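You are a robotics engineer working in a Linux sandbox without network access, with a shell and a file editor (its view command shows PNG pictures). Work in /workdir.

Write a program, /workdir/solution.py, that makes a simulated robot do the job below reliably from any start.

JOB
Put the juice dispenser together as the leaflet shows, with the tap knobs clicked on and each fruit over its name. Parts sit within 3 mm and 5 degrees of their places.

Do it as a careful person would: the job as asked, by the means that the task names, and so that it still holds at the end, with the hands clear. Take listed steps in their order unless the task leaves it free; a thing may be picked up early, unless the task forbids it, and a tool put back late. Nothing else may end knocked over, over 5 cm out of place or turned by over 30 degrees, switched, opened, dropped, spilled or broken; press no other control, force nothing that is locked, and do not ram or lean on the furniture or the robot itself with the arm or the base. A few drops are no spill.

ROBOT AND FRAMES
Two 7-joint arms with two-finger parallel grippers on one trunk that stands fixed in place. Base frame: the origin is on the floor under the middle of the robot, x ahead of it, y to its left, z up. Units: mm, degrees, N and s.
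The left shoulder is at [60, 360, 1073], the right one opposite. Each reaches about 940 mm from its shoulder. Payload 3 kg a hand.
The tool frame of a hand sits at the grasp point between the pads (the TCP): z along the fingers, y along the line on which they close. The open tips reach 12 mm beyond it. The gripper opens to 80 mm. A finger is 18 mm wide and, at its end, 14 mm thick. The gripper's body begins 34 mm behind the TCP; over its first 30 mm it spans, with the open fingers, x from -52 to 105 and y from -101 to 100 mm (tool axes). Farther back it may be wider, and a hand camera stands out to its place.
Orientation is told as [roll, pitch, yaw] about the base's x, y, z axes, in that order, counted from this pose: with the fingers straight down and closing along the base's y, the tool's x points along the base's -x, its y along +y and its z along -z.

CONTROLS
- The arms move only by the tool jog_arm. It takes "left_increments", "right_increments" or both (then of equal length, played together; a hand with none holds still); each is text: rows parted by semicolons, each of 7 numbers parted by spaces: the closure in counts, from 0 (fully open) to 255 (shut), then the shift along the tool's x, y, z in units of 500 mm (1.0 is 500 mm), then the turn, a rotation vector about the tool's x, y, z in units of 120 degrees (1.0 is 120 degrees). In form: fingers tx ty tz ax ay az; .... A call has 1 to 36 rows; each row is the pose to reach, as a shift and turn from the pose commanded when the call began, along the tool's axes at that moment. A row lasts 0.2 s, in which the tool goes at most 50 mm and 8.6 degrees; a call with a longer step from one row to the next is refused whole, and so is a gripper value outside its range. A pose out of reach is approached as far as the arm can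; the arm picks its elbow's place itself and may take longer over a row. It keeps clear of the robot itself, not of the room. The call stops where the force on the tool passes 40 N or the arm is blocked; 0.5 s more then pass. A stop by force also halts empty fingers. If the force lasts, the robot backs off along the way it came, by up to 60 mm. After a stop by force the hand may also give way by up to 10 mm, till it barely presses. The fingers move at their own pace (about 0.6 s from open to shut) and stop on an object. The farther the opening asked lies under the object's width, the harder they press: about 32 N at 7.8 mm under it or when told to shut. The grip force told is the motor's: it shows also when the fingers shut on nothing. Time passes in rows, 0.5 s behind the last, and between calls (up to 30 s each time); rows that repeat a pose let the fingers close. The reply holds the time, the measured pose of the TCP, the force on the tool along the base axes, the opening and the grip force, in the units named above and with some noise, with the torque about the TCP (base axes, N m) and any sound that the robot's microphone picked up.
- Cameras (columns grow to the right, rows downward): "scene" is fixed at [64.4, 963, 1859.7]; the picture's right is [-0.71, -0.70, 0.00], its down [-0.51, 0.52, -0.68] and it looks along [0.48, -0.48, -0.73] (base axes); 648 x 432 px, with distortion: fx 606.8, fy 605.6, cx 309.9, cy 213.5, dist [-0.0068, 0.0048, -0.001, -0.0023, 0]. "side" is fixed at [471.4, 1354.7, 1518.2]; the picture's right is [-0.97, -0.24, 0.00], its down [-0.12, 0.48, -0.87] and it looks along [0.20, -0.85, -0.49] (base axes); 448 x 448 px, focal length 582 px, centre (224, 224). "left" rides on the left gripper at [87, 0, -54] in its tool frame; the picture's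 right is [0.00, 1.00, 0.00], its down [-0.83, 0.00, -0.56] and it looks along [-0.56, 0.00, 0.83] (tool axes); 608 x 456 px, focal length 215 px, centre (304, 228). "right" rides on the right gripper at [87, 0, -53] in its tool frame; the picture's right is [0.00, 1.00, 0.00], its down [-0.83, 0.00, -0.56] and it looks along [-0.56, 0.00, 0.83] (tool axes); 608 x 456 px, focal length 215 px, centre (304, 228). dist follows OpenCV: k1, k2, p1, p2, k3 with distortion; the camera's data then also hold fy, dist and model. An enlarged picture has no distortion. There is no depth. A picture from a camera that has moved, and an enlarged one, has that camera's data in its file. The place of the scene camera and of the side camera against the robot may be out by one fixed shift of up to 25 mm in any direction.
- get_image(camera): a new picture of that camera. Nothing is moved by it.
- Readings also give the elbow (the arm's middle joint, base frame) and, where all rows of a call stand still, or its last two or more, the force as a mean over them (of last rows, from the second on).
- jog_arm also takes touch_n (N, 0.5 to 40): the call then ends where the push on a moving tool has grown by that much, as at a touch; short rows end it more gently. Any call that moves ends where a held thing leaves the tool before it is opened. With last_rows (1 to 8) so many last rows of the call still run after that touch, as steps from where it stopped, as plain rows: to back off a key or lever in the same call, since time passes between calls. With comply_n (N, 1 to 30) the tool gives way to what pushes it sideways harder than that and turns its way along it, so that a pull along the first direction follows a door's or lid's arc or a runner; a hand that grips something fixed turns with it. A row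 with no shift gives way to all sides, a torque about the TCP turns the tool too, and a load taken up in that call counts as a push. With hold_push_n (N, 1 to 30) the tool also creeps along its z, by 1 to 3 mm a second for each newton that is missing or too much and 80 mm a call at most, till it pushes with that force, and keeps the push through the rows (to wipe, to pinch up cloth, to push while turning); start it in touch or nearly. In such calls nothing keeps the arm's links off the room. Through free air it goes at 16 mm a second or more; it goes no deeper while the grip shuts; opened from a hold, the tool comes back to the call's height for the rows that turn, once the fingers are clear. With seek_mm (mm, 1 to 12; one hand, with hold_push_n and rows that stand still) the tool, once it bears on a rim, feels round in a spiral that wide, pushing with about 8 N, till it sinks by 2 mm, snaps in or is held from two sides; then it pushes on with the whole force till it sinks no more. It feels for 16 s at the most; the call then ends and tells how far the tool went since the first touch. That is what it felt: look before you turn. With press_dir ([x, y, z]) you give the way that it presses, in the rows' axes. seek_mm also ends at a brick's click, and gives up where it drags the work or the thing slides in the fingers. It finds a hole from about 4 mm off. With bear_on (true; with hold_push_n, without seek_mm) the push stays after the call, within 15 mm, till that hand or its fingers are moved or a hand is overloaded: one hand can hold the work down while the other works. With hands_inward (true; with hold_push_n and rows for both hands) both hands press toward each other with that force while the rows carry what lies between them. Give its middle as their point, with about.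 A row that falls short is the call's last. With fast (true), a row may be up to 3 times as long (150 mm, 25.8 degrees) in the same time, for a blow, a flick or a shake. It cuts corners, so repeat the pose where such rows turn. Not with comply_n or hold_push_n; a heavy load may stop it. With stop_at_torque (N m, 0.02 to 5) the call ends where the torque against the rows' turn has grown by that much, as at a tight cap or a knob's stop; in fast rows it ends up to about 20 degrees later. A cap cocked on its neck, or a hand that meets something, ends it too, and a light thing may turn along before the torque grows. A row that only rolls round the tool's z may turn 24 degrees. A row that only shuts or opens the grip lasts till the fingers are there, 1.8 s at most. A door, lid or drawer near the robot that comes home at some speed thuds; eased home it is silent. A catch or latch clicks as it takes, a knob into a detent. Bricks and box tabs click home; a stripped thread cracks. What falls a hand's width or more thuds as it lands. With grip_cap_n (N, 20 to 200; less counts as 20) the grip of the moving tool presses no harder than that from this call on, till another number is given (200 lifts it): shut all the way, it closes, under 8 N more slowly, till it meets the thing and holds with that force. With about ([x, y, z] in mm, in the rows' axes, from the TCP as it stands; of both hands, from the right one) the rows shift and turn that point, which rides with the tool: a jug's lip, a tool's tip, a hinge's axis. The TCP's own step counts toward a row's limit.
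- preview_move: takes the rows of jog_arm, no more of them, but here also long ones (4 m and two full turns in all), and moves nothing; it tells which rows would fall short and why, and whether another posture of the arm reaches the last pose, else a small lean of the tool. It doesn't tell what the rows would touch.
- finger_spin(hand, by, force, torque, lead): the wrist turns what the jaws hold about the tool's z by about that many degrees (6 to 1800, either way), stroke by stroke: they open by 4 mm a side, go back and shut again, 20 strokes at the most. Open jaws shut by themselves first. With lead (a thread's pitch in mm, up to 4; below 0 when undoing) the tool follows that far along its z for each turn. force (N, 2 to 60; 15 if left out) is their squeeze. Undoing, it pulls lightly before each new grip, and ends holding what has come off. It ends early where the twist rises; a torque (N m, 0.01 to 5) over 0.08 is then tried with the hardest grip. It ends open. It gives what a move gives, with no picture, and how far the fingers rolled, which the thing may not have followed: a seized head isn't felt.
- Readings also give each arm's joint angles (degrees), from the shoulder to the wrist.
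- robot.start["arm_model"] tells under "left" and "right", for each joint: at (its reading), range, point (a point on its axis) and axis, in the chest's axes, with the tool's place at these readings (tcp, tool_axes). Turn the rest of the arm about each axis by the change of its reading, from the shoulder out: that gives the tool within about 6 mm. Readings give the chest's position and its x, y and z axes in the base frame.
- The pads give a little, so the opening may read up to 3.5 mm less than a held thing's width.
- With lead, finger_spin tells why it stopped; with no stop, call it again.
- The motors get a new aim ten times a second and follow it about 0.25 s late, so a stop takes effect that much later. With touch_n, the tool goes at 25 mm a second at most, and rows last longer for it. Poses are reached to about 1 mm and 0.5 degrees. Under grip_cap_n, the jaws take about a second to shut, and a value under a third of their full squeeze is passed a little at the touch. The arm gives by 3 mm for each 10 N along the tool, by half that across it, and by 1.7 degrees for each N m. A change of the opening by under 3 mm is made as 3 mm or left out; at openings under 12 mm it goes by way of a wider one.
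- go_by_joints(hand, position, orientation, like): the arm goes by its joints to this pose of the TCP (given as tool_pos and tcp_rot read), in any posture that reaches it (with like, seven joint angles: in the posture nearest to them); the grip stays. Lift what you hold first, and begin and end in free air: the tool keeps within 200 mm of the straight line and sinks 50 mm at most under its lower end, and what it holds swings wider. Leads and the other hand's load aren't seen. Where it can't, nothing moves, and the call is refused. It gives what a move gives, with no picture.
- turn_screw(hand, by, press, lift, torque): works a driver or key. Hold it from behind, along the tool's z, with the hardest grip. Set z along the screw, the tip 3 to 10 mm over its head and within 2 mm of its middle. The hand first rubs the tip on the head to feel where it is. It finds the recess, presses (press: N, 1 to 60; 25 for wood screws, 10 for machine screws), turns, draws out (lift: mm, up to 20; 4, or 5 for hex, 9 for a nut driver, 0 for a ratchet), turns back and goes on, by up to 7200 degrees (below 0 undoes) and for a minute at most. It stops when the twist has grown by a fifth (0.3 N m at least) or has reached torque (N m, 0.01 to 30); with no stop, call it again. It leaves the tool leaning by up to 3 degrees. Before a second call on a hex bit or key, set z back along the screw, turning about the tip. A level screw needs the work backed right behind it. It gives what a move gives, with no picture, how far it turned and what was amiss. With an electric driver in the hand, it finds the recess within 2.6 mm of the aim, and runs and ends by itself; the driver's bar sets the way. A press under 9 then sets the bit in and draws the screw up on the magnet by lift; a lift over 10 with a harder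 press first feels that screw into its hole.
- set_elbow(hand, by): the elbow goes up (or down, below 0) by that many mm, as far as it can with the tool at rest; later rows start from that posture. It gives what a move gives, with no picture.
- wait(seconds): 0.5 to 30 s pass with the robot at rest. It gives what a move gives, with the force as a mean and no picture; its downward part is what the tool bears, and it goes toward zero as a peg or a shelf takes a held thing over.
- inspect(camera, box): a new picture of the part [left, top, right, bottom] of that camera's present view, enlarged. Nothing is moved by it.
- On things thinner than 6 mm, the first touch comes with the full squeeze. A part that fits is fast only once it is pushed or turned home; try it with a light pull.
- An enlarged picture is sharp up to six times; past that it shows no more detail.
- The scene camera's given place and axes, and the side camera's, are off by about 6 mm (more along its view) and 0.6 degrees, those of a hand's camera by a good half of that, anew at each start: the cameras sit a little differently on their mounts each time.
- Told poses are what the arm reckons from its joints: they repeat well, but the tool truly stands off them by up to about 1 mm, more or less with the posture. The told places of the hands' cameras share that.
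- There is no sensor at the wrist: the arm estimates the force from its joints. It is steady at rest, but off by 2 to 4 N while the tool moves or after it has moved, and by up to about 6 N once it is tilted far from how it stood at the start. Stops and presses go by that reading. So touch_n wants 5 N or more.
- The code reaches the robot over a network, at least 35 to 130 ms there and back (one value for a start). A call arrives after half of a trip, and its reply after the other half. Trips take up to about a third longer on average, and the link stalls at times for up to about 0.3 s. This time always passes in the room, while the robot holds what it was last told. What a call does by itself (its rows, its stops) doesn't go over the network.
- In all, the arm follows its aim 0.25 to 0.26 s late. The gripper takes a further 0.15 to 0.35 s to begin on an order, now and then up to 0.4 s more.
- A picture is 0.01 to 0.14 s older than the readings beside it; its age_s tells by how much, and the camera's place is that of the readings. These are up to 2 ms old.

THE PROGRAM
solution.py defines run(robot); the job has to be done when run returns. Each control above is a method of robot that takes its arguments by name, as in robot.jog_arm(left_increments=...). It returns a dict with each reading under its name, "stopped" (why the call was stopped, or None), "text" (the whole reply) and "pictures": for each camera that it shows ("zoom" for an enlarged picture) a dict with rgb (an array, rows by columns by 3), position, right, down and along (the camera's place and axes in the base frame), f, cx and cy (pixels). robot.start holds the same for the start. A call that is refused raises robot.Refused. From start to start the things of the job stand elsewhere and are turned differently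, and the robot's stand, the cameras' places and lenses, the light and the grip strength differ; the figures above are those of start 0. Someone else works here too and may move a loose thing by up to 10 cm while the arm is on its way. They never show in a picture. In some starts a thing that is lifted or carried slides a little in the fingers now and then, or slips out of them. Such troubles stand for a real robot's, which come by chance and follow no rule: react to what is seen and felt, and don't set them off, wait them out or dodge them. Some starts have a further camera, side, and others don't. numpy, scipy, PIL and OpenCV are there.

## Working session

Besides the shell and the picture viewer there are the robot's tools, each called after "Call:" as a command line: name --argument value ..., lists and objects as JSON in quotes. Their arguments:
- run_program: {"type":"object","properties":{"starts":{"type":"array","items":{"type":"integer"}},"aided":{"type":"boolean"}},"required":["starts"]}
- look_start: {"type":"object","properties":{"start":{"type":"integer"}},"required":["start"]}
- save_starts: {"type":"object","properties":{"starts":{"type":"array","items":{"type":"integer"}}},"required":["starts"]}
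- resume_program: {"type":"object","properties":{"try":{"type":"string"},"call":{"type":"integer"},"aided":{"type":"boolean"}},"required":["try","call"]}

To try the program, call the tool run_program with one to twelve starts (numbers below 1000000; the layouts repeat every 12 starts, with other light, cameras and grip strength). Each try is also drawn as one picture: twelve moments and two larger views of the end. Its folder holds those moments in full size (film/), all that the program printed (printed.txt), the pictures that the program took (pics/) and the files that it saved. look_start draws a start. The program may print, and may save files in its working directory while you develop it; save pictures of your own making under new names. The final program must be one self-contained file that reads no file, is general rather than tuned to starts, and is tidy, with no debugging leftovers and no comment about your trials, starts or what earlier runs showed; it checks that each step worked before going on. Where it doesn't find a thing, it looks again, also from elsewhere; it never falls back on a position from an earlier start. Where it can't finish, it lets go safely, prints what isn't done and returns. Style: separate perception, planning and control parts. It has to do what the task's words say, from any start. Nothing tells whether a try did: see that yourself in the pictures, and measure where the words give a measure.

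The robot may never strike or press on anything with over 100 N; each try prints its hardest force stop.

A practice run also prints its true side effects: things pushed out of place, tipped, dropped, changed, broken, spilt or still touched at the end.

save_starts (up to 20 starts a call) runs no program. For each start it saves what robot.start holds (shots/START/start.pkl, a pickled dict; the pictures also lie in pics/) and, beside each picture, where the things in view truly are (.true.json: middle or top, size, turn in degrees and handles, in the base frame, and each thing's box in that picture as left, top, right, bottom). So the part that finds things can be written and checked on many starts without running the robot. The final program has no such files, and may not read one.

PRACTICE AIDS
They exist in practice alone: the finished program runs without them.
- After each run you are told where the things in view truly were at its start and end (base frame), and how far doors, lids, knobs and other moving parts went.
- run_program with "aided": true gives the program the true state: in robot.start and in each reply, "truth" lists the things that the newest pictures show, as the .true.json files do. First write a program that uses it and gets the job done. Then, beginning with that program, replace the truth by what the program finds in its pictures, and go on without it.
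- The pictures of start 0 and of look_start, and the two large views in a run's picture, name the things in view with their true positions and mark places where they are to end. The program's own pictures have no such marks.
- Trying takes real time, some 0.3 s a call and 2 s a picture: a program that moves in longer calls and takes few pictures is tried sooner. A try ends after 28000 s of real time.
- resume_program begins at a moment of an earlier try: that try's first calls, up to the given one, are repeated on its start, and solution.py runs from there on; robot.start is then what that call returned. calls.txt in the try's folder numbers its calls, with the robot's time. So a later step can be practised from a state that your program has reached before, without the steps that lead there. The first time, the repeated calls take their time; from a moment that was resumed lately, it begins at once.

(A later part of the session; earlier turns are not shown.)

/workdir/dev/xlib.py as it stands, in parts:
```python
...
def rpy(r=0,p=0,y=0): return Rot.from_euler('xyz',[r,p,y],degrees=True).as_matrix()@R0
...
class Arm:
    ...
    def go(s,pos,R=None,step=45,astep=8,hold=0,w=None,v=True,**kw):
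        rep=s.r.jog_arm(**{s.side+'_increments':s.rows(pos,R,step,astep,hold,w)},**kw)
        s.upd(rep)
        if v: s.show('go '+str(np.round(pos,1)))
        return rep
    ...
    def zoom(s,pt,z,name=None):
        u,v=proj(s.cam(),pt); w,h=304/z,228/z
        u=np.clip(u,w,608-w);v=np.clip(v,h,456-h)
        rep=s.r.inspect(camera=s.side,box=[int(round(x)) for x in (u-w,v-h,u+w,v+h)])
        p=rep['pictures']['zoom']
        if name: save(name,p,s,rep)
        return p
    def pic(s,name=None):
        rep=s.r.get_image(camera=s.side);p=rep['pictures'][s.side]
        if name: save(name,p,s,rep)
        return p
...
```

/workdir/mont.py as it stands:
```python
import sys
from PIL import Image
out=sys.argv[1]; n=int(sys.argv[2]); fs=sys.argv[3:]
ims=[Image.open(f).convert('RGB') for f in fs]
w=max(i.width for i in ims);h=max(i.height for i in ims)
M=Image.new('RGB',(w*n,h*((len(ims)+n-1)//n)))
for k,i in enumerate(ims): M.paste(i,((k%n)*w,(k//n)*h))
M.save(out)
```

View /tmp/m.png

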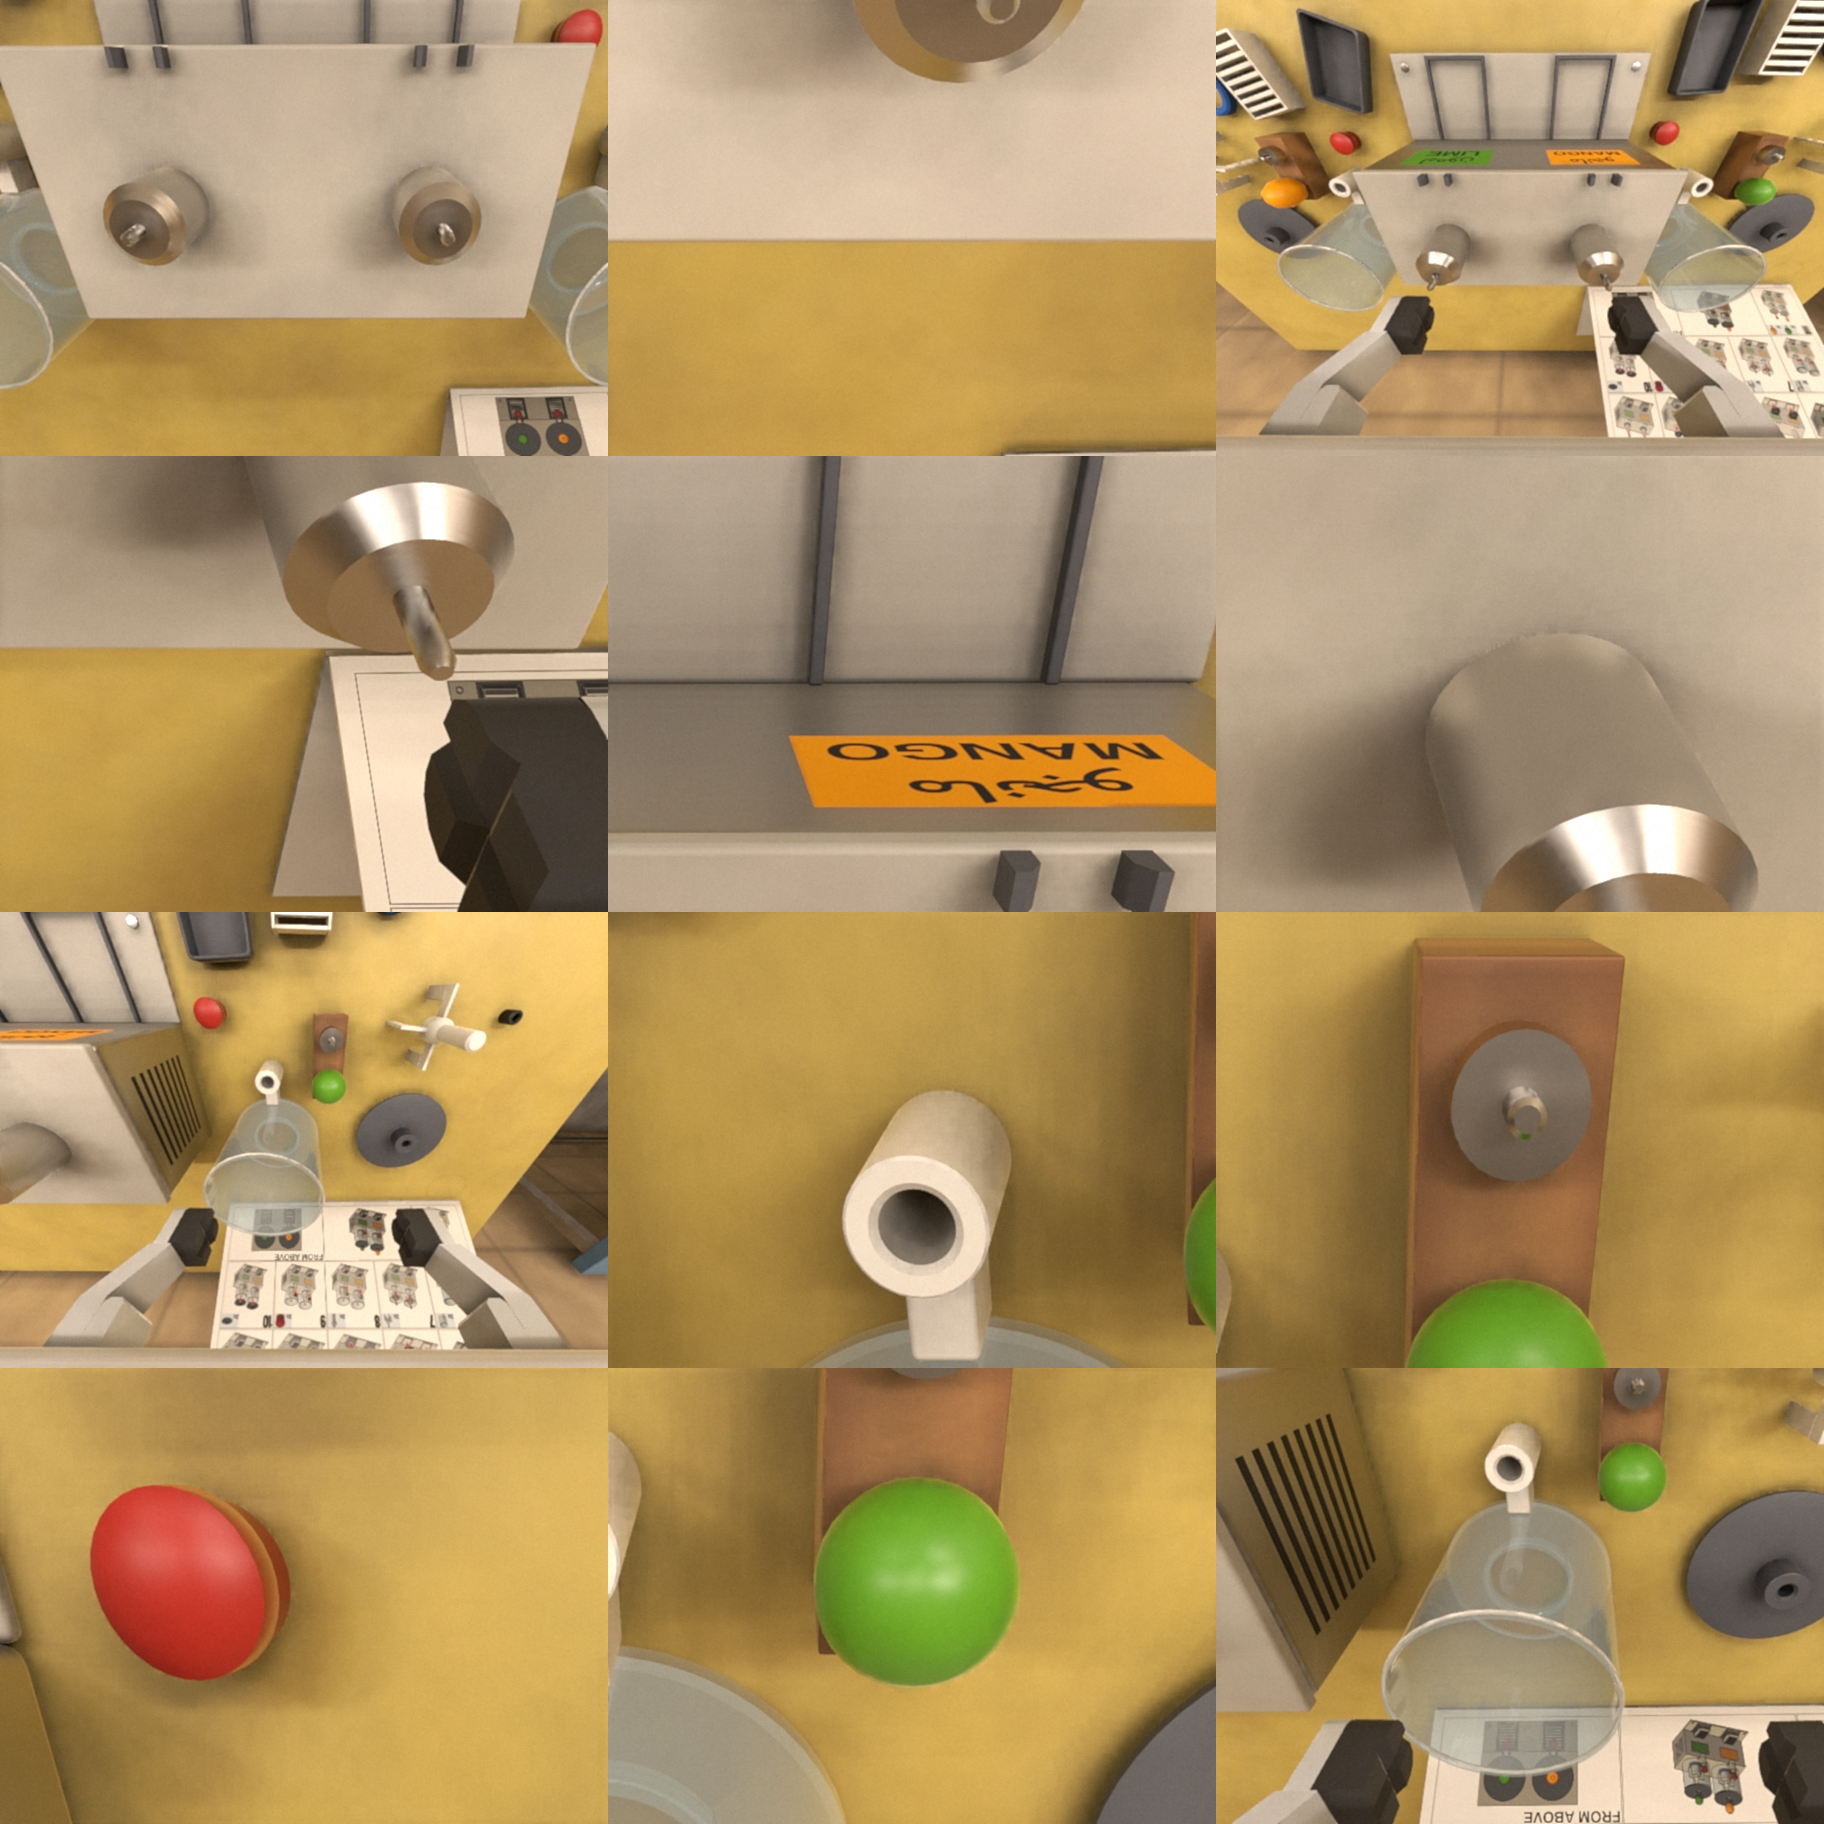

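View /tmp/m2.png

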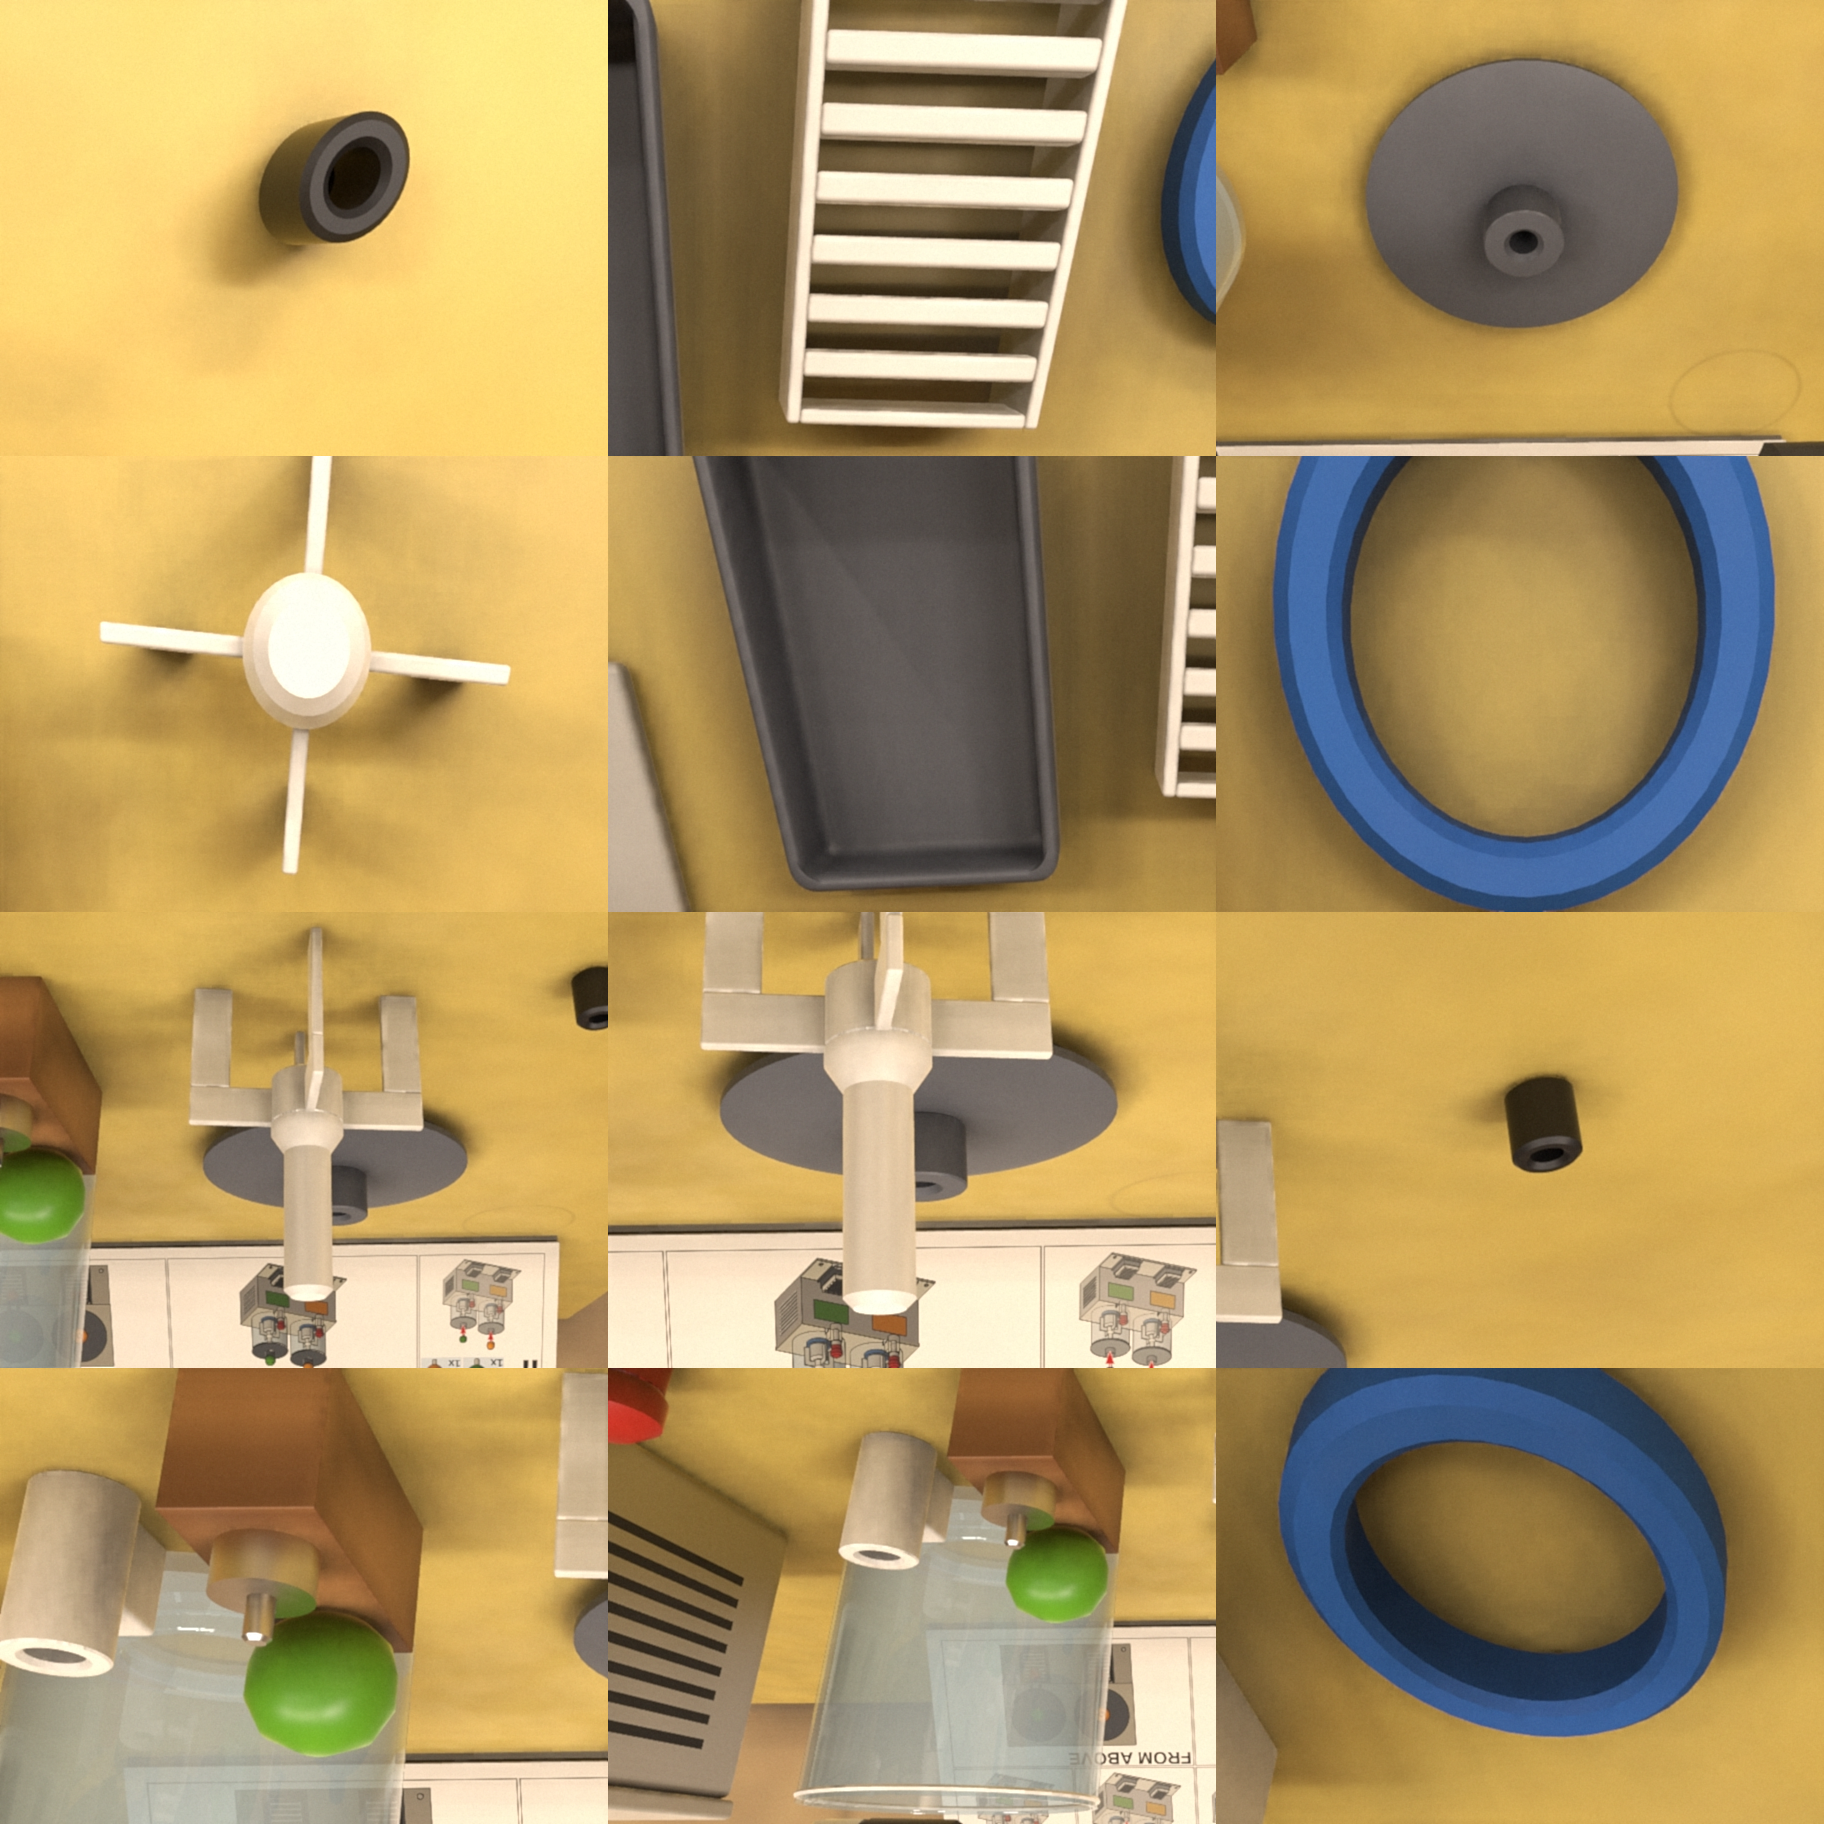

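View /tmp/m3.png

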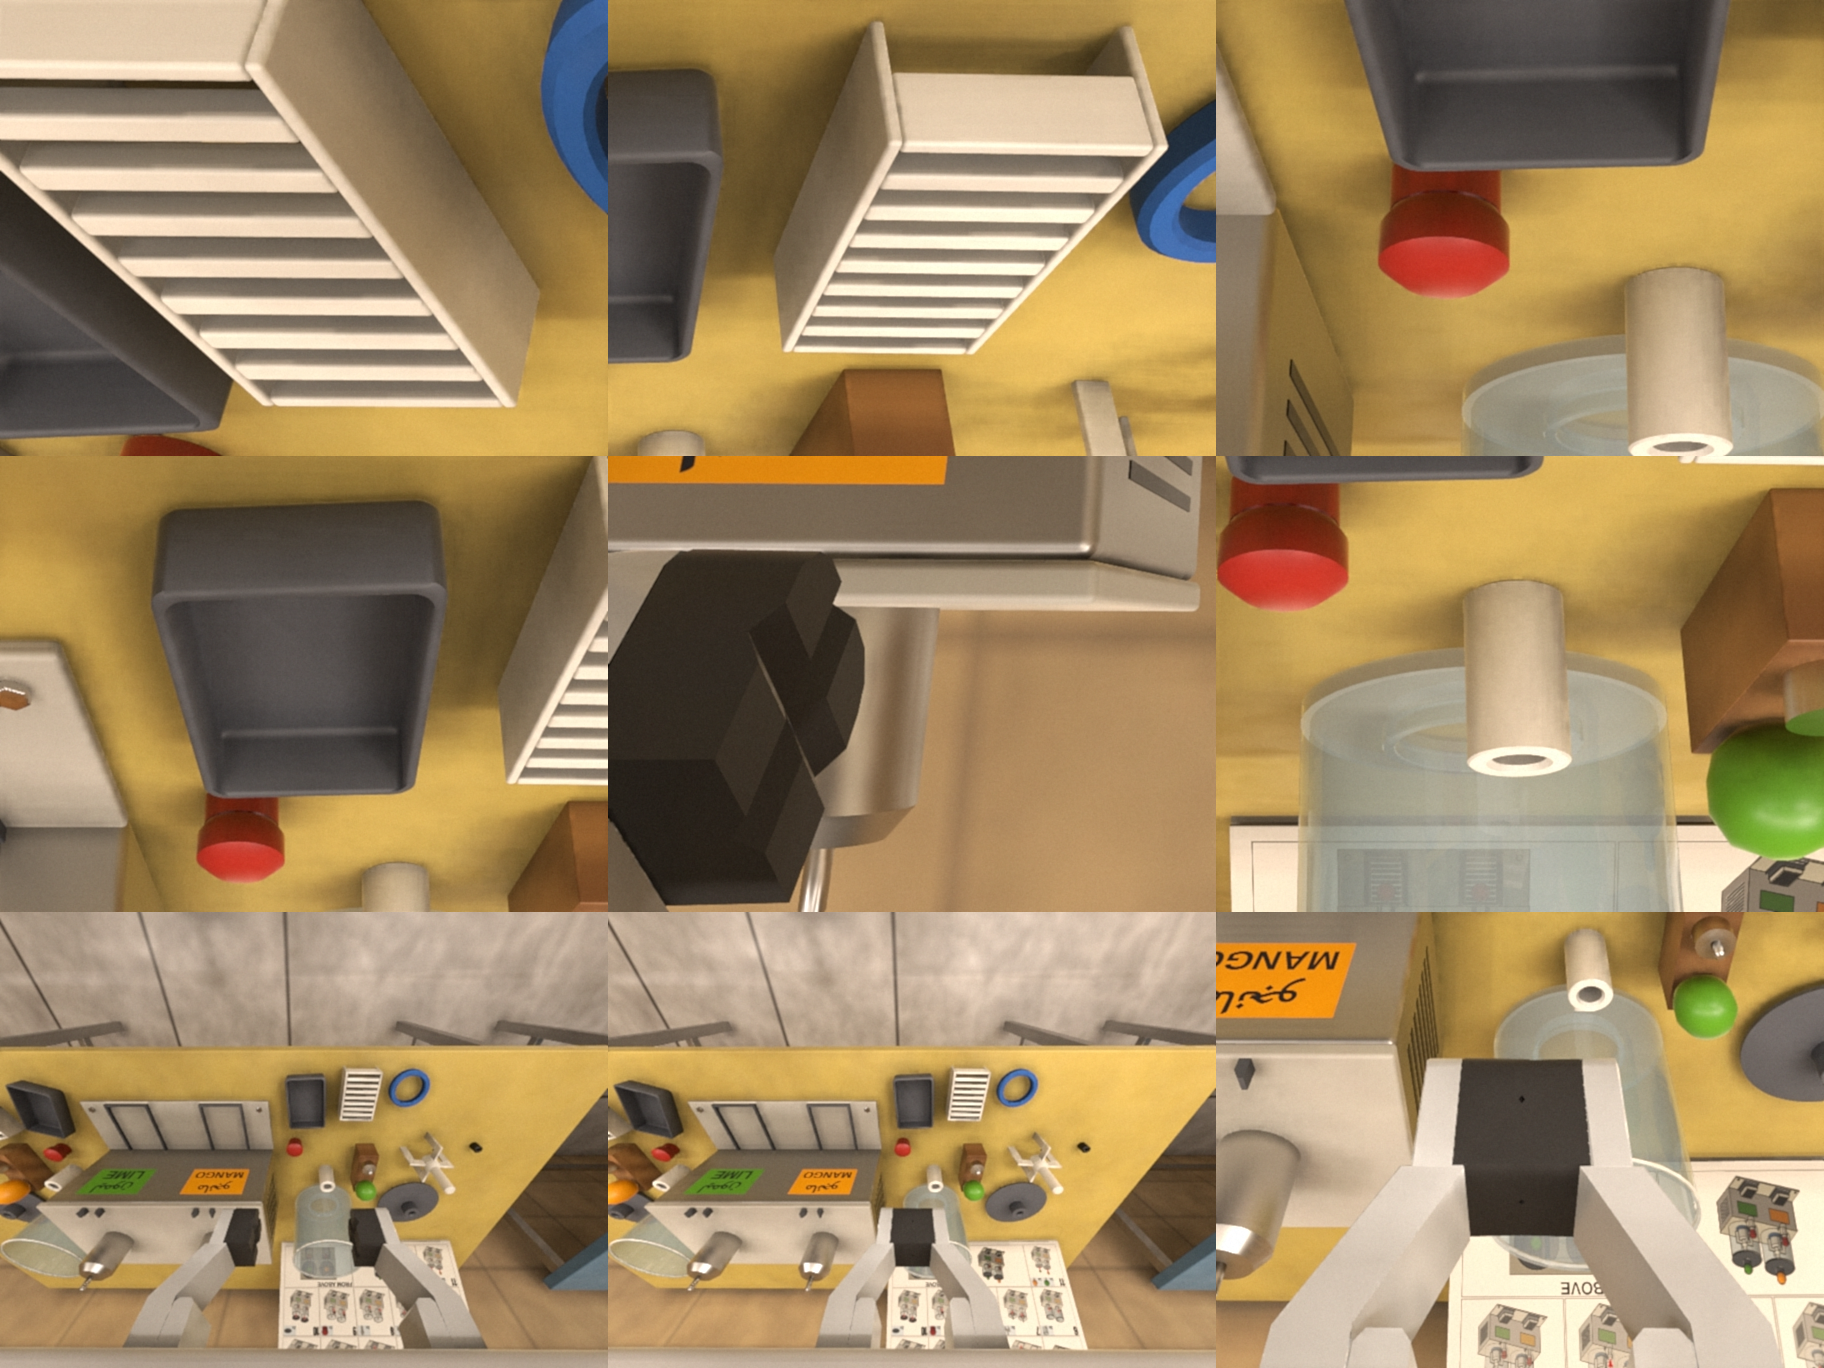

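```bash
cd /workdir && cat >> dev/xlib.py <<'E'
def ori(head,lean):
    """tool x heads toward azimuth 'head'; fingers lean toward that heading by 'lean' (camera rises)"""
    return Rot.from_euler('ZY',[head,-lean],degrees=True).as_matrix()@np.diag([1.,-1.,-1.])
E
cat > dev/e3.py <<'E'
def run(robot):
    L=Arm(robot,'left');R=Arm(robot,'right')
    y0=[t for t in robot.start['truth'] if t['name']=='tap piston'][0]['centre'][1]-305 if isinstance(robot.start['truth'],list) else 0
    for A,s in ((L,1),(R,-1)):
        A.go([520,s*420,1100],rpy())
    for A,s in ((L,1),(R,-1)):
        n=A.side[0]
        A.go([620,y0+s*60,1020],rpy(),hold=2);A.pic(n+'0');A.zoom([760,y0,820],2,n+'0z')
        A.go([740,y0+s*150,1000],rpy(0,0,-s*30),hold=2);A.pic(n+'1')
        A.go([660,y0+s*100,1020],rpy(0,0,-s*90),hold=2);A.pic(n+'2')
        A.go([640,y0+s*60,1000],ori(s*0,34),hold=2);A.pic(n+'3');A.zoom([740,y0,820],1.4,n+'3z')
        A.go([600,y0+s*20,930],ori(-s*25,45),hold=2);A.pic(n+'4')
        A.go([760,y0+s*40,960],ori(-s*25,30),hold=2);A.pic(n+'5');A.zoom([791,y0+s*68,900],3,n+'5z')
        A.go([780,y0+s*330,1000],ori(0,34),hold=2);A.pic(n+'6');A.zoom([740,y0+s*350,760],1.8,n+'6z')
        A.go([700,y0+s*620,860],ori(s*20,20),hold=2);A.pic(n+'7');A.zoom(A.pos,2.3,n+'7z');A.zoom(A.pos+A.R@[0,45,0],6,n+'7a');A.zoom(A.pos+A.R@[0,-45,0],6,n+'7b')
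        A.go([520,s*300,1100],ori(s*90,0),hold=2)
    # hand geometry: the right camera looks at the left hand
    R.go([560,-120,1150],ori(-90,-56))
    L.go([560,220,1060],ori(0,0),hold=2);R.zoom([560,220,1160],2.2,'h0');print(L.pos,L.rot)
    L.go([560,220,1060],ori(90,0),hold=2);R.zoom([560,220,1160],2.2,'h1');print(L.pos,L.rot)
    R.zoom([560,220,1075],6,'h2')
    L.go([560,220,1060],ori(90,0),hold=5,w=20);R.zoom([560,220,1075],6,'h3')
E
cat dev/xlib.py dev/e3.py > solution.py
```

```text
(no output)
```

Call:
run_program --starts '[1,2,4]' --aided true

```text
start 1: the program ran to its end; ended at 66 s after 58 calls; force stops 0; side effects: none; picture: runs/005_start1/film.png
truly, at the start (base frame, mm): drip pan middle [635.0, 198.0, 751.0], turned -77.0 degrees; drip grid middle [619.0, 294.0, 754.0], turned -95.0 degrees; bowl seal middle [595.0, 380.0, 746.0], turned -91.0 degrees; paddle bearing middle [666.0, 347.0, 748.0], turned -111.0 degrees; dispenser bowl middle [826.0, 240.0, 802.0], turned -90.0 degrees; stirring paddle middle [729.0, 399.0, 790.0], turned -85.0 degrees; bowl lid middle [855.0, 407.0, 756.0], turned -89.0 degrees; tap piston middle [713.0, 305.0, 769.0], turned -90.0 degrees; mango topper middle [757.0, -305.0, 787.0], turned -90.0 degrees; drip pan middle [626.0, -194.0, 751.0], turned -113.0 degrees; drip grid middle [634.0, -292.0, 754.0], turned -78.0 degrees; bowl seal middle [652.0, -393.0, 746.0], turned -106.0 degrees; paddle bearing middle [594.0, -412.0, 748.0], turned -89.0 degrees; dispenser bowl middle [826.0, -240.0, 802.0], turned -90.0 degrees; stirring paddle middle [783.0, -391.0, 790.0], turned -70.0 degrees; bowl lid middle [927.0, -396.0, 756.0], turned -86.0 degrees
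truly, at the end (base frame, mm): drip pan middle [635.0, 198.0, 751.0], turned -77.0 degrees; drip grid middle [619.0, 294.0, 754.0], turned -95.0 degrees; bowl seal middle [595.0, 380.0, 746.0], turned -91.0 degrees; paddle bearing middle [666.0, 347.0, 748.0], turned -111.0 degrees; dispenser bowl middle [826.0, 240.0, 802.0], turned -90.0 degrees; stirring paddle middle [729.0, 399.0, 790.0], turned -85.0 degrees; bowl lid middle [855.0, 407.0, 756.0], turned -89.0 degrees; tap piston middle [713.0, 305.0, 769.0], turned -90.0 degrees; mango topper middle [757.0, -305.0, 787.0], turned -90.0 degrees; drip pan middle [626.0, -194.0, 751.0], turned -113.0 degrees; drip grid middle [634.0, -292.0, 754.0], turned -78.0 degrees; bowl seal middle [652.0, -393.0, 746.0], turned -106.0 degrees; dispenser bowl middle [826.0, -240.0, 802.0], turned -90.0 degrees; stirring paddle middle [783.0, -391.0, 790.0], turned -70.0 degrees; bowl lid middle [927.0, -396.0, 756.0], turned -86.0 degrees; lime topper middle [757.0, 305.0, 783.0], turned -90.0 degrees
go [ 620.  -60. 1020.] t 32.4 -> [ 619.5  -60.8 1020.5] [0.0, 0.0, -0.1] F [ 1.   0.1 -0.5] w 80.0 g 0.1 None ["right joints allow a turn about the tool's z of: [90.0, -270.0]"] []
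right go [ 740. -150. 1000.] t 34.5 -> [ 740.1 -150.1  999.9] [0.0, -0.1, 30.0] F [-0.4 -0.4  0.9] w 80.0 g 0.0 None ["right joints allow a turn about the tool's z of: [140.0, -220.0]"] []
right go [ 660. -100. 1020.] t 37.3 -> [ 659.9  -99.6 1019.9] [0.0, 0.1, 90.2] F [-0.6  0.8 -0.3] w 80.0 g 0.0 None ["right joints allow a turn about the tool's z of: [190.0, -170.0]"] []
right go [ 640.  -60. 1000.] t 40.8 -> [ 639.6  -59.6 1000.3] [-0.1, 34.0, 179.9] F [0.2 0.1 1.7] w 80.0 g 0.1 None ["right joints allow a turn about the tool's z of: [230.0, -100.0]"] []
right go [600. -20. 930.] t 42.9 -> [600.7 -20.1 929.7] [0.2, 44.8, -155.2] F [-1.8 -0.5  1.6] w 80.0 g 0.0 None ["right joints allow a turn about the tool's z of: [230.0, -200.0]"] []
right go [760. -40. 960.] t 45.1 -> [759.7 -40.2 960.4] [-0.4, 30.0, -155.1] F [-0.3  1.3 -0.4] w 80.0 g 0.0 None ["right joints allow a turn about the tool's z of: [330.0, -60.0]"] []
right go [ 780. -330. 1000.] t 47.8 -> [ 780.5 -329.3 1001.1] [0.0, 34.3, -179.6] F [-1.   1.4  0. ] w 80.0 g 0.1 None ["right joints allow a turn about the tool's z of: [340.0, -70.0]"] []
right go [ 700. -620.  860.] t 50.7 -> [ 698.6 -619.9  859.9] [-0.1, 20.1, 159.9] F [-0.3  0.7 -0.8] w 80.0 g 0.0 None ["right joints allow a turn about the tool's z of: [340.0, -60.0]"] []
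right go [ 520 -300 1100] t 54.5 -> [ 522.  -298.9 1100.2] [0.1, 0.3, 89.9] F [-0.3  0.6  0.8] w 80.0 g 0.0 None ["right joints allow a turn about the tool's z of: [250.0, -120.0]"] []
right go [ 560 -120 1150] t 56.8 -> [ 561.1 -120.  1150.6] [0.0, -56.1, 89.8] F [-2.8  3.2  0.7] w 80.0 g 0.0 None ["right joints allow a turn about the tool's z of: [230.0, -90.0]"] []
left go [ 560  220 1060] t 60.1 -> [ 560.2  220.2 1059.9] [-0.2, 0.1, -179.8] F [-0.8  0.2  1.1] w 80.0 g 0.1 None ["left joints allow a turn about the tool's z of: [40.0, -320.0]"] []
[ 560.2  220.2 1059.9] [-0.2, 0.1, -179.8]
left go [ 560  220 1060] t 63.7 -> [ 560.2  220.2 1059.7] [0.1, 0.0, -90.1] F [1.1 1.1 1.9] w 80.0 g 0.0 None ["left joints allow a turn about the tool's z of: [130.0, -230.0]"] []
[ 560.2  220.2 1059.7] [0.1, 0.0, -90.1]
left go [ 560  220 1060] t 65.8 -> [ 559.8  220.  1059.9] [-0.3, -0.2, -90.1] F [1.1 1.9 1.8] w 19.6 g 0.1 None ["left joints allow a turn about the tool's z of: [130.0, -230.0]"] []

start 2: the program ran to its end; ended at 66 s after 58 calls; force stops 0; side effects: none; picture: runs/005_start2/film.png
truly, at the start (base frame, mm): drip pan middle [626.0, 209.0, 751.0], turned -59.0 degrees; drip grid middle [606.0, 297.0, 754.0], turned -89.0 degrees; bowl seal middle [592.0, 389.0, 746.0], turned -78.0 degrees; paddle bearing middle [658.0, 463.0, 748.0], turned -78.0 degrees; dispenser bowl middle [826.0, 240.0, 802.0], turned -90.0 degrees; stirring paddle middle [702.0, 396.0, 790.0], turned -93.0 degrees; bowl lid middle [848.0, 424.0, 756.0], turned -101.0 degrees; tap piston middle [713.0, 305.0, 769.0], turned -90.0 degrees; mango topper middle [757.0, -305.0, 787.0], turned -90.0 degrees; drip pan middle [630.0, -202.0, 751.0], turned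 -92.0 degrees; drip grid middle [629.0, -284.0, 754.0], turned -74.0 degrees; bowl seal middle [638.0, -380.0, 746.0], turned -99.0 degrees; paddle bearing middle [571.0, -360.0, 748.0], turned -121.0 degrees; dispenser bowl middle [826.0, -240.0, 802.0], turned -90.0 degrees; stirring paddle middle [733.0, -419.0, 790.0], turned -99.0 degrees; bowl lid middle [891.0, -397.0, 756.0], turned -103.0 degrees
truly, at the end (base frame, mm): drip pan middle [626.0, 209.0, 751.0], turned -59.0 degrees; drip grid middle [606.0, 297.0, 754.0], turned -89.0 degrees; bowl seal middle [592.0, 389.0, 746.0], turned -78.0 degrees; paddle bearing middle [658.0, 463.0, 748.0], turned -78.0 degrees; dispenser bowl middle [826.0, 240.0, 802.0], turned -90.0 degrees; stirring paddle middle [702.0, 396.0, 790.0], turned -93.0 degrees; bowl lid middle [848.0, 424.0, 756.0], turned -101.0 degrees; tap piston middle [713.0, 305.0, 769.0], turned -90.0 degrees; mango topper middle [757.0, -305.0, 787.0], turned -90.0 degrees; drip pan middle [630.0, -202.0, 751.0], turned -92.0 degrees; drip grid middle [629.0, -284.0, 754.0], turned -74.0 degrees; bowl seal middle [638.0, -380.0, 746.0], turned -99.0 degrees; paddle bearing middle [571.0, -360.0, 748.0], turned -121.0 degrees; dispenser bowl middle [826.0, -240.0, 802.0], turned -90.0 degrees; stirring paddle middle [733.0, -419.0, 790.0], turned -99.0 degrees; bowl lid middle [891.0, -397.0, 756.0], turned -103.0 degrees
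o [ 620.  -60. 1020.] t 31.9 -> [ 620.   -60.  1018.7] [0.0, 0.0, -0.1] F [ 0.8 -0.2 -0.9] w 79.9 g 0.0 None ["right joints allow a turn about the tool's z of: [90.0, -270.0]"] []
right go [ 740. -150. 1000.] t 34.1 -> [ 739.9 -150.3 1000.5] [0.0, 0.0, 30.3] F [ 0.4 -0.1 -0.2] w 79.9 g 0.0 None ["right joints allow a turn about the tool's z of: [140.0, -220.0]"] []
right go [ 660. -100. 1020.] t 36.9 -> [ 660.6  -99.2 1020. ] [0.0, 0.3, 90.0] F [ 0.8 -0.5 -0.3] w 79.9 g 0.1 None ["right joints allow a turn about the tool's z of: [190.0, -170.0]"] []
right go [ 640.  -60. 1000.] t 40.5 -> [ 639.4  -60.1 1000.1] [-0.1, 34.0, 179.8] F [ 1.2 -0.5 -1.4] w 79.9 g 0.0 None ["right joints allow a turn about the tool's z of: [230.0, -100.0]"] []
right go [600. -20. 930.] t 42.8 -> [600.7 -20.  929.2] [-0.3, 45.0, -155.2] F [-0.9 -1.1  0.3] w 79.9 g 0.0 None ["right joints allow a turn about the tool's z of: [230.0, -200.0]"] []
right go [760. -40. 960.] t 45.2 -> [759.8 -40.5 960.4] [0.1, 29.7, -154.9] F [-0.5 -1.8 -0.5] w 79.9 g 0.1 None ["right joints allow a turn about the tool's z of: [330.0, -60.0]"] []
right go [ 780. -330. 1000.] t 48.0 -> [ 779.2 -329.8 1000.2] [0.1, 34.3, -180.0] F [ 1.5 -1.2 -1.3] w 79.9 g 0.0 None ["right joints allow a turn about the tool's z of: [340.0, -70.0]"] []
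right go [ 700. -620.  860.] t 51.1 -> [ 699.7 -619.2  859.4] [0.0, 19.9, 160.0] F [ 0.6 -0.5 -0.7] w 79.9 g 0.1 None ["right joints allow a turn about the tool's z of: [340.0, -60.0]"] []
right go [ 520 -300 1100] t 55.0 -> [ 520.5 -300.5 1100.6] [0.0, -0.1, 90.0] F [ 0.1 -0.2 -1.2] w 79.9 g 0.1 None ["right joints allow a turn about the tool's z of: [250.0, -120.0]"] []
right go [ 560 -120 1150] t 57.0 -> [ 560.2 -119.6 1149.8] [0.2, -55.9, 89.6] F [-1.6  0.1  0.2] w 79.9 g 0.1 None ["right joints allow a turn about the tool's z of: [230.0, -90.0]"] []
left go [ 560  220 1060] t 60.3 -> [ 560.2  219.7 1060.4] [0.1, 0.0, -180.0] F [-0.7  0.8  0.8] w 79.9 g 0.0 None ["left joints allow a turn about the tool's z of: [40.0, -320.0]"] []
[ 560.2  219.7 1060.4] [0.1, 0.0, -180.0]
left go [ 560  220 1060] t 64.0 -> [ 559.7  219.7 1060.2] [0.0, 0.0, -90.1] F [0.1 1.2 1.1] w 79.9 g 0.0 None ["left joints allow a turn about the tool's z of: [130.0, -230.0]"] []
[ 559.7  219.7 1060.2] [0.0, 0.0, -90.1]
left go [ 560  220 1060] t 66.2 -> [ 560.3  220.2 1060.2] [0.0, 0.0, -89.7] F [-1.3  0.  -0.4] w 20.4 g 0.0 None ["left joints allow a turn about the tool's z of: [130.0, -230.0]"] []

start 4: the program ran to its end; ended at 69 s after 58 calls; force stops 0; side effects: none; picture: runs/005_start4/film.png
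truly, at the start (base frame, mm): drip pan middle [610.0, 217.0, 751.0], turned -109.0 degrees; drip grid middle [637.0, 304.0, 754.0], turned -96.0 degrees; bowl seal middle [615.0, 380.0, 746.0], turned -89.0 degrees; paddle bearing middle [744.0, 507.0, 748.0], turned -95.0 degrees; dispenser bowl middle [826.0, 240.0, 802.0], turned -90.0 degrees; stirring paddle middle [705.0, 439.0, 790.0], turned -85.0 degrees; bowl lid middle [854.0, 398.0, 756.0], turned -92.0 degrees; tap piston middle [713.0, 305.0, 769.0], turned -90.0 degrees; mango topper middle [757.0, -305.0, 787.0], turned -90.0 degrees; drip pan middle [611.0, -213.0, 751.0], turned -82.0 degrees; drip grid middle [626.0, -310.0, 754.0], turned -92.0 degrees; bowl seal middle [611.0, -397.0, 746.0], turned -84.0 degrees; paddle bearing middle [598.0, -472.0, 748.0], turned -119.0 degrees; dispenser bowl middle [826.0, -240.0, 802.0], turned -90.0 degrees; stirring paddle middle [710.0, -397.0, 790.0], turned -86.0 degrees; bowl lid middle [850.0, -422.0, 756.0], turned -76.0 degrees
truly, at the end (base frame, mm): drip pan middle [610.0, 217.0, 751.0], turned -109.0 degrees; drip grid middle [637.0, 304.0, 754.0], turned -96.0 degrees; bowl seal middle [615.0, 380.0, 746.0], turned -89.0 degrees; paddle bearing middle [744.0, 507.0, 748.0], turned -95.0 degrees; dispenser bowl middle [826.0, 240.0, 802.0], turned -90.0 degrees; stirring paddle middle [705.0, 439.0, 790.0], turned -85.0 degrees; bowl lid middle [854.0, 398.0, 756.0], turned -92.0 degrees; tap piston middle [713.0, 305.0, 769.0], turned -90.0 degrees; mango topper middle [757.0, -305.0, 787.0], turned -90.0 degrees; drip pan middle [611.0, -213.0, 751.0], turned -82.0 degrees; drip grid middle [626.0, -310.0, 754.0], turned -92.0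 degrees; bowl seal middle [611.0, -397.0, 746.0], turned -84.0 degrees; paddle bearing middle [598.0, -472.0, 748.0], turned -119.0 degrees; dispenser bowl middle [826.0, -240.0, 802.0], turned -90.0 degrees; stirring paddle middle [710.0, -397.0, 790.0], turned -86.0 degrees; bowl lid middle [850.0, -422.0, 756.0], turned -76.0 degrees
0.  -60. 1020.] t 33.6 -> [ 620.3  -60.1 1018.5] [-0.2, 0.1, -0.1] F [-1.9 -1.2  0.3] w 80.1 g 0.0 None ["right joints allow a turn about the tool's z of: [90.0, -270.0]"] []
right go [ 740. -150. 1000.] t 35.9 -> [ 740.5 -149.8 1000.3] [0.0, 0.0, 30.2] F [-0.7 -0.5  0. ] w 80.1 g 0.1 None ["right joints allow a turn about the tool's z of: [140.0, -220.0]"] []
right go [ 660. -100. 1020.] t 38.8 -> [ 659.5  -99.8 1020.4] [-0.1, 0.1, 90.0] F [ 0.4  0.1 -0.3] w 80.1 g 0.1 None ["right joints allow a turn about the tool's z of: [190.0, -170.0]"] []
right go [ 640.  -60. 1000.] t 42.4 -> [640.3 -60.1 999.9] [0.0, 34.1, -179.9] F [-1.8 -0.3 -1.1] w 80.1 g 0.1 None ["right joints allow a turn about the tool's z of: [230.0, -100.0]"] []
right go [600. -20. 930.] t 44.7 -> [599.7 -19.3 929.8] [-0.3, 45.0, -155.6] F [-1.5 -0.1 -0.6] w 80.1 g 0.1 None ["right joints allow a turn about the tool's z of: [230.0, -200.0]"] []
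right go [760. -40. 960.] t 47.0 -> [760.  -40.1 959.6] [-0.1, 29.8, -154.7] F [-1.4 -0.1 -1.1] w 80.1 g 0.1 None ["right joints allow a turn about the tool's z of: [330.0, -60.0]"] []
right go [ 780. -330. 1000.] t 49.9 -> [ 779.1 -330.1 1000.7] [0.0, 34.1, 180.0] F [-1.6  0.8 -1.7] w 80.1 g 0.2 None ["right joints allow a turn about the tool's z of: [340.0, -70.0]"] []
right go [ 700. -620.  860.] t 53.1 -> [ 698.9 -619.5  860. ] [0.1, 20.2, 160.1] F [-0.9 -0.3 -0.9] w 80.1 g 0.0 None ["right joints allow a turn about the tool's z of: [340.0, -60.0]"] []
right go [ 520 -300 1100] t 57.2 -> [ 522.1 -299.3 1101.1] [0.2, -0.3, 89.8] F [ 0.  -1.1 -0.5] w 80.1 g 0.1 None ["right joints allow a turn about the tool's z of: [250.0, -120.0]"] []
right go [ 560 -120 1150] t 59.2 -> [ 559.8 -120.  1149.9] [0.1, -55.7, 89.7] F [ 0.1 -1.5  0. ] w 80.1 g 0.1 None ["right joints allow a turn about the tool's z of: [230.0, -90.0]"] []
left go [ 560  220 1060] t 62.6 -> [ 561.2  220.  1060. ] [0.3, -0.1, -179.8] F [-1.  -0.4  1. ] w 80.1 g 0.0 None ["left joints allow a turn about the tool's z of: [40.0, -320.0]"] []
[ 561.2  220.  1060. ] [0.3, -0.1, -179.8]
left go [ 560  220 1060] t 66.3 -> [ 559.7  219.9 1060. ] [0.1, -0.1, -90.2] F [-1.   0.7  0.1] w 80.1 g 0.1 None ["left joints allow a turn about the tool's z of: [130.0, -230.0]"] []
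[ 559.7  219.9 1060. ] [0.1, -0.1, -90.2]
left go [ 560  220 1060] t 68.6 -> [ 559.7  220.  1060. ] [0.1, 0.2, -89.7] F [-0.8  0.3 -0.2] w 20.2 g 0.1 None ["left joints allow a turn about the tool's z of: [130.0, -230.0]"] []
```

```bash
cd /workdir; ls runs
```

```text
002_start0
003_start0
004_start0
005_start1
005_start2
005_start4
```

```bash
cd /workdir/runs/005_start1; python3 ../../mont.py /tmp/m.png 3 h0.png h1.png h3.png l3.png l4.png l5z.png l6z.png l7z.png l7a.png; cd ../..; cat > dev/ld.py <<'E'
import sys; sys.path.insert(0,'/workdir/dev')
from xlib import *
def ld(n):
    d=pickle.load(open(n+'.pkl','rb'));d['rgb']=np.array(Image.open(n+'.png').convert('RGB'));return d
def ray(c,u,v):
    d=c['along']+c['right']*(u-c['cx'])/c['f']+c['down']*(v-c['cy'])/c['f'];return d/np.linalg.norm(d)
def onz(c,u,v,z,ax=2):
    d=ray(c,u,v);return c['position']+d*(z-c['position'][ax])/d[ax]
def tri(*obs):
    A=np.zeros((3,3));b=np.zeros(3)
    for c,u,v in obs:
        d=ray(c,u,v);M=np.eye(3)-np.outer(d,d);A+=M;b+=M@c['position']
    return np.linalg.solve(A,b)
np.set_printoptions(precision=2,suppress=True,linewidth=160)
E
python3 -c "
from dev.ld import *
for s in (1,2,4):
  for n in ('l0','l1','l3','l5','r0','r3','r5'):
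    c=ld(f'runs/005_start{s}/{n}');R=c['R']
    print(s,n,R.T@(c['position']-c['tcp']),np.round(R.T@c['along']*100,1),c['f'],c['cx'],c['cy'])
"
```

```text
1 l0 [ 86.1    0.95 -53.2 ] [-56.3   0.1  82.7] 214.6 304.0 228.0
1 l1 [ 86.73   1.34 -53.04] [-56.2   0.   82.7] 214.6 304.0 228.0
1 l3 [ 86.76  -1.13 -52.91] [-56.3  -0.   82.6] 214.6 304.0 228.0
1 l5 [ 86.39  -1.35 -53.12] [-56.3  -0.1  82.6] 214.6 304.0 228.0
1 r0 [ 89.7   -0.16 -52.1 ] [-56.1   0.1  82.8] 214.6 304.0 228.0
1 r3 [ 87.65   0.03 -52.69] [-56.3  -0.2  82.6] 214.6 304.0 228.0
1 r5 [ 87.58  -0.51 -52.55] [-56.2  -0.1  82.7] 214.6 304.0 228.0
2 l0 [ 87.6   0.7 -53.4] [-56.2   0.1  82.7] 214.6 304.0 228.0
2 l1 [ 87.7   -0.06 -53.14] [-56.3   0.1  82.7] 214.6 304.0 228.0
2 l3 [ 85.55  -1.   -53.87] [-56.2  -0.   82.7] 214.6 304.0 228.0
2 l5 [ 85.49  -0.41 -53.89] [-56.2  -0.1  82.7] 214.6 304.0 228.0
2 r0 [ 87.    -1.05 -53.7 ] [-56.3   0.2  82.6] 214.6 304.0 228.0
2 r3 [ 86.19   0.96 -53.2 ] [-56.3  -0.   82.7] 214.6 304.0 228.0
2 r5 [ 85.84   0.88 -53.84] [-56.2  -0.   82.7] 214.6 304.0 228.0
4 l0 [ 85.4  -0.3 -53.2] [-56.1   0.1  82.8] 214.6 304.0 228.0
4 l1 [ 85.51   0.61 -53.25] [-56.    0.2  82.8] 214.6 304.0 228.0
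4 l3 [ 87.28   0.35 -52.8 ] [-56.3  -0.1  82.6] 214.6 304.0 228.0
4 l5 [ 87.16  -0.52 -52.34] [-56.4  -0.   82.6] 214.6 304.0 228.0
4 r0 [ 86.9    1.16 -53.45] [-56.1   0.1  82.8] 214.6 304.0 228.0
4 r3 [ 86.34  -1.33 -53.49] [-56.4  -0.2  82.6] 214.6 304.0 228.0
4 r5 [ 86.65  -1.12 -53.51] [-56.3  -0.1  82.6] 214.6 304.0 228.0
```

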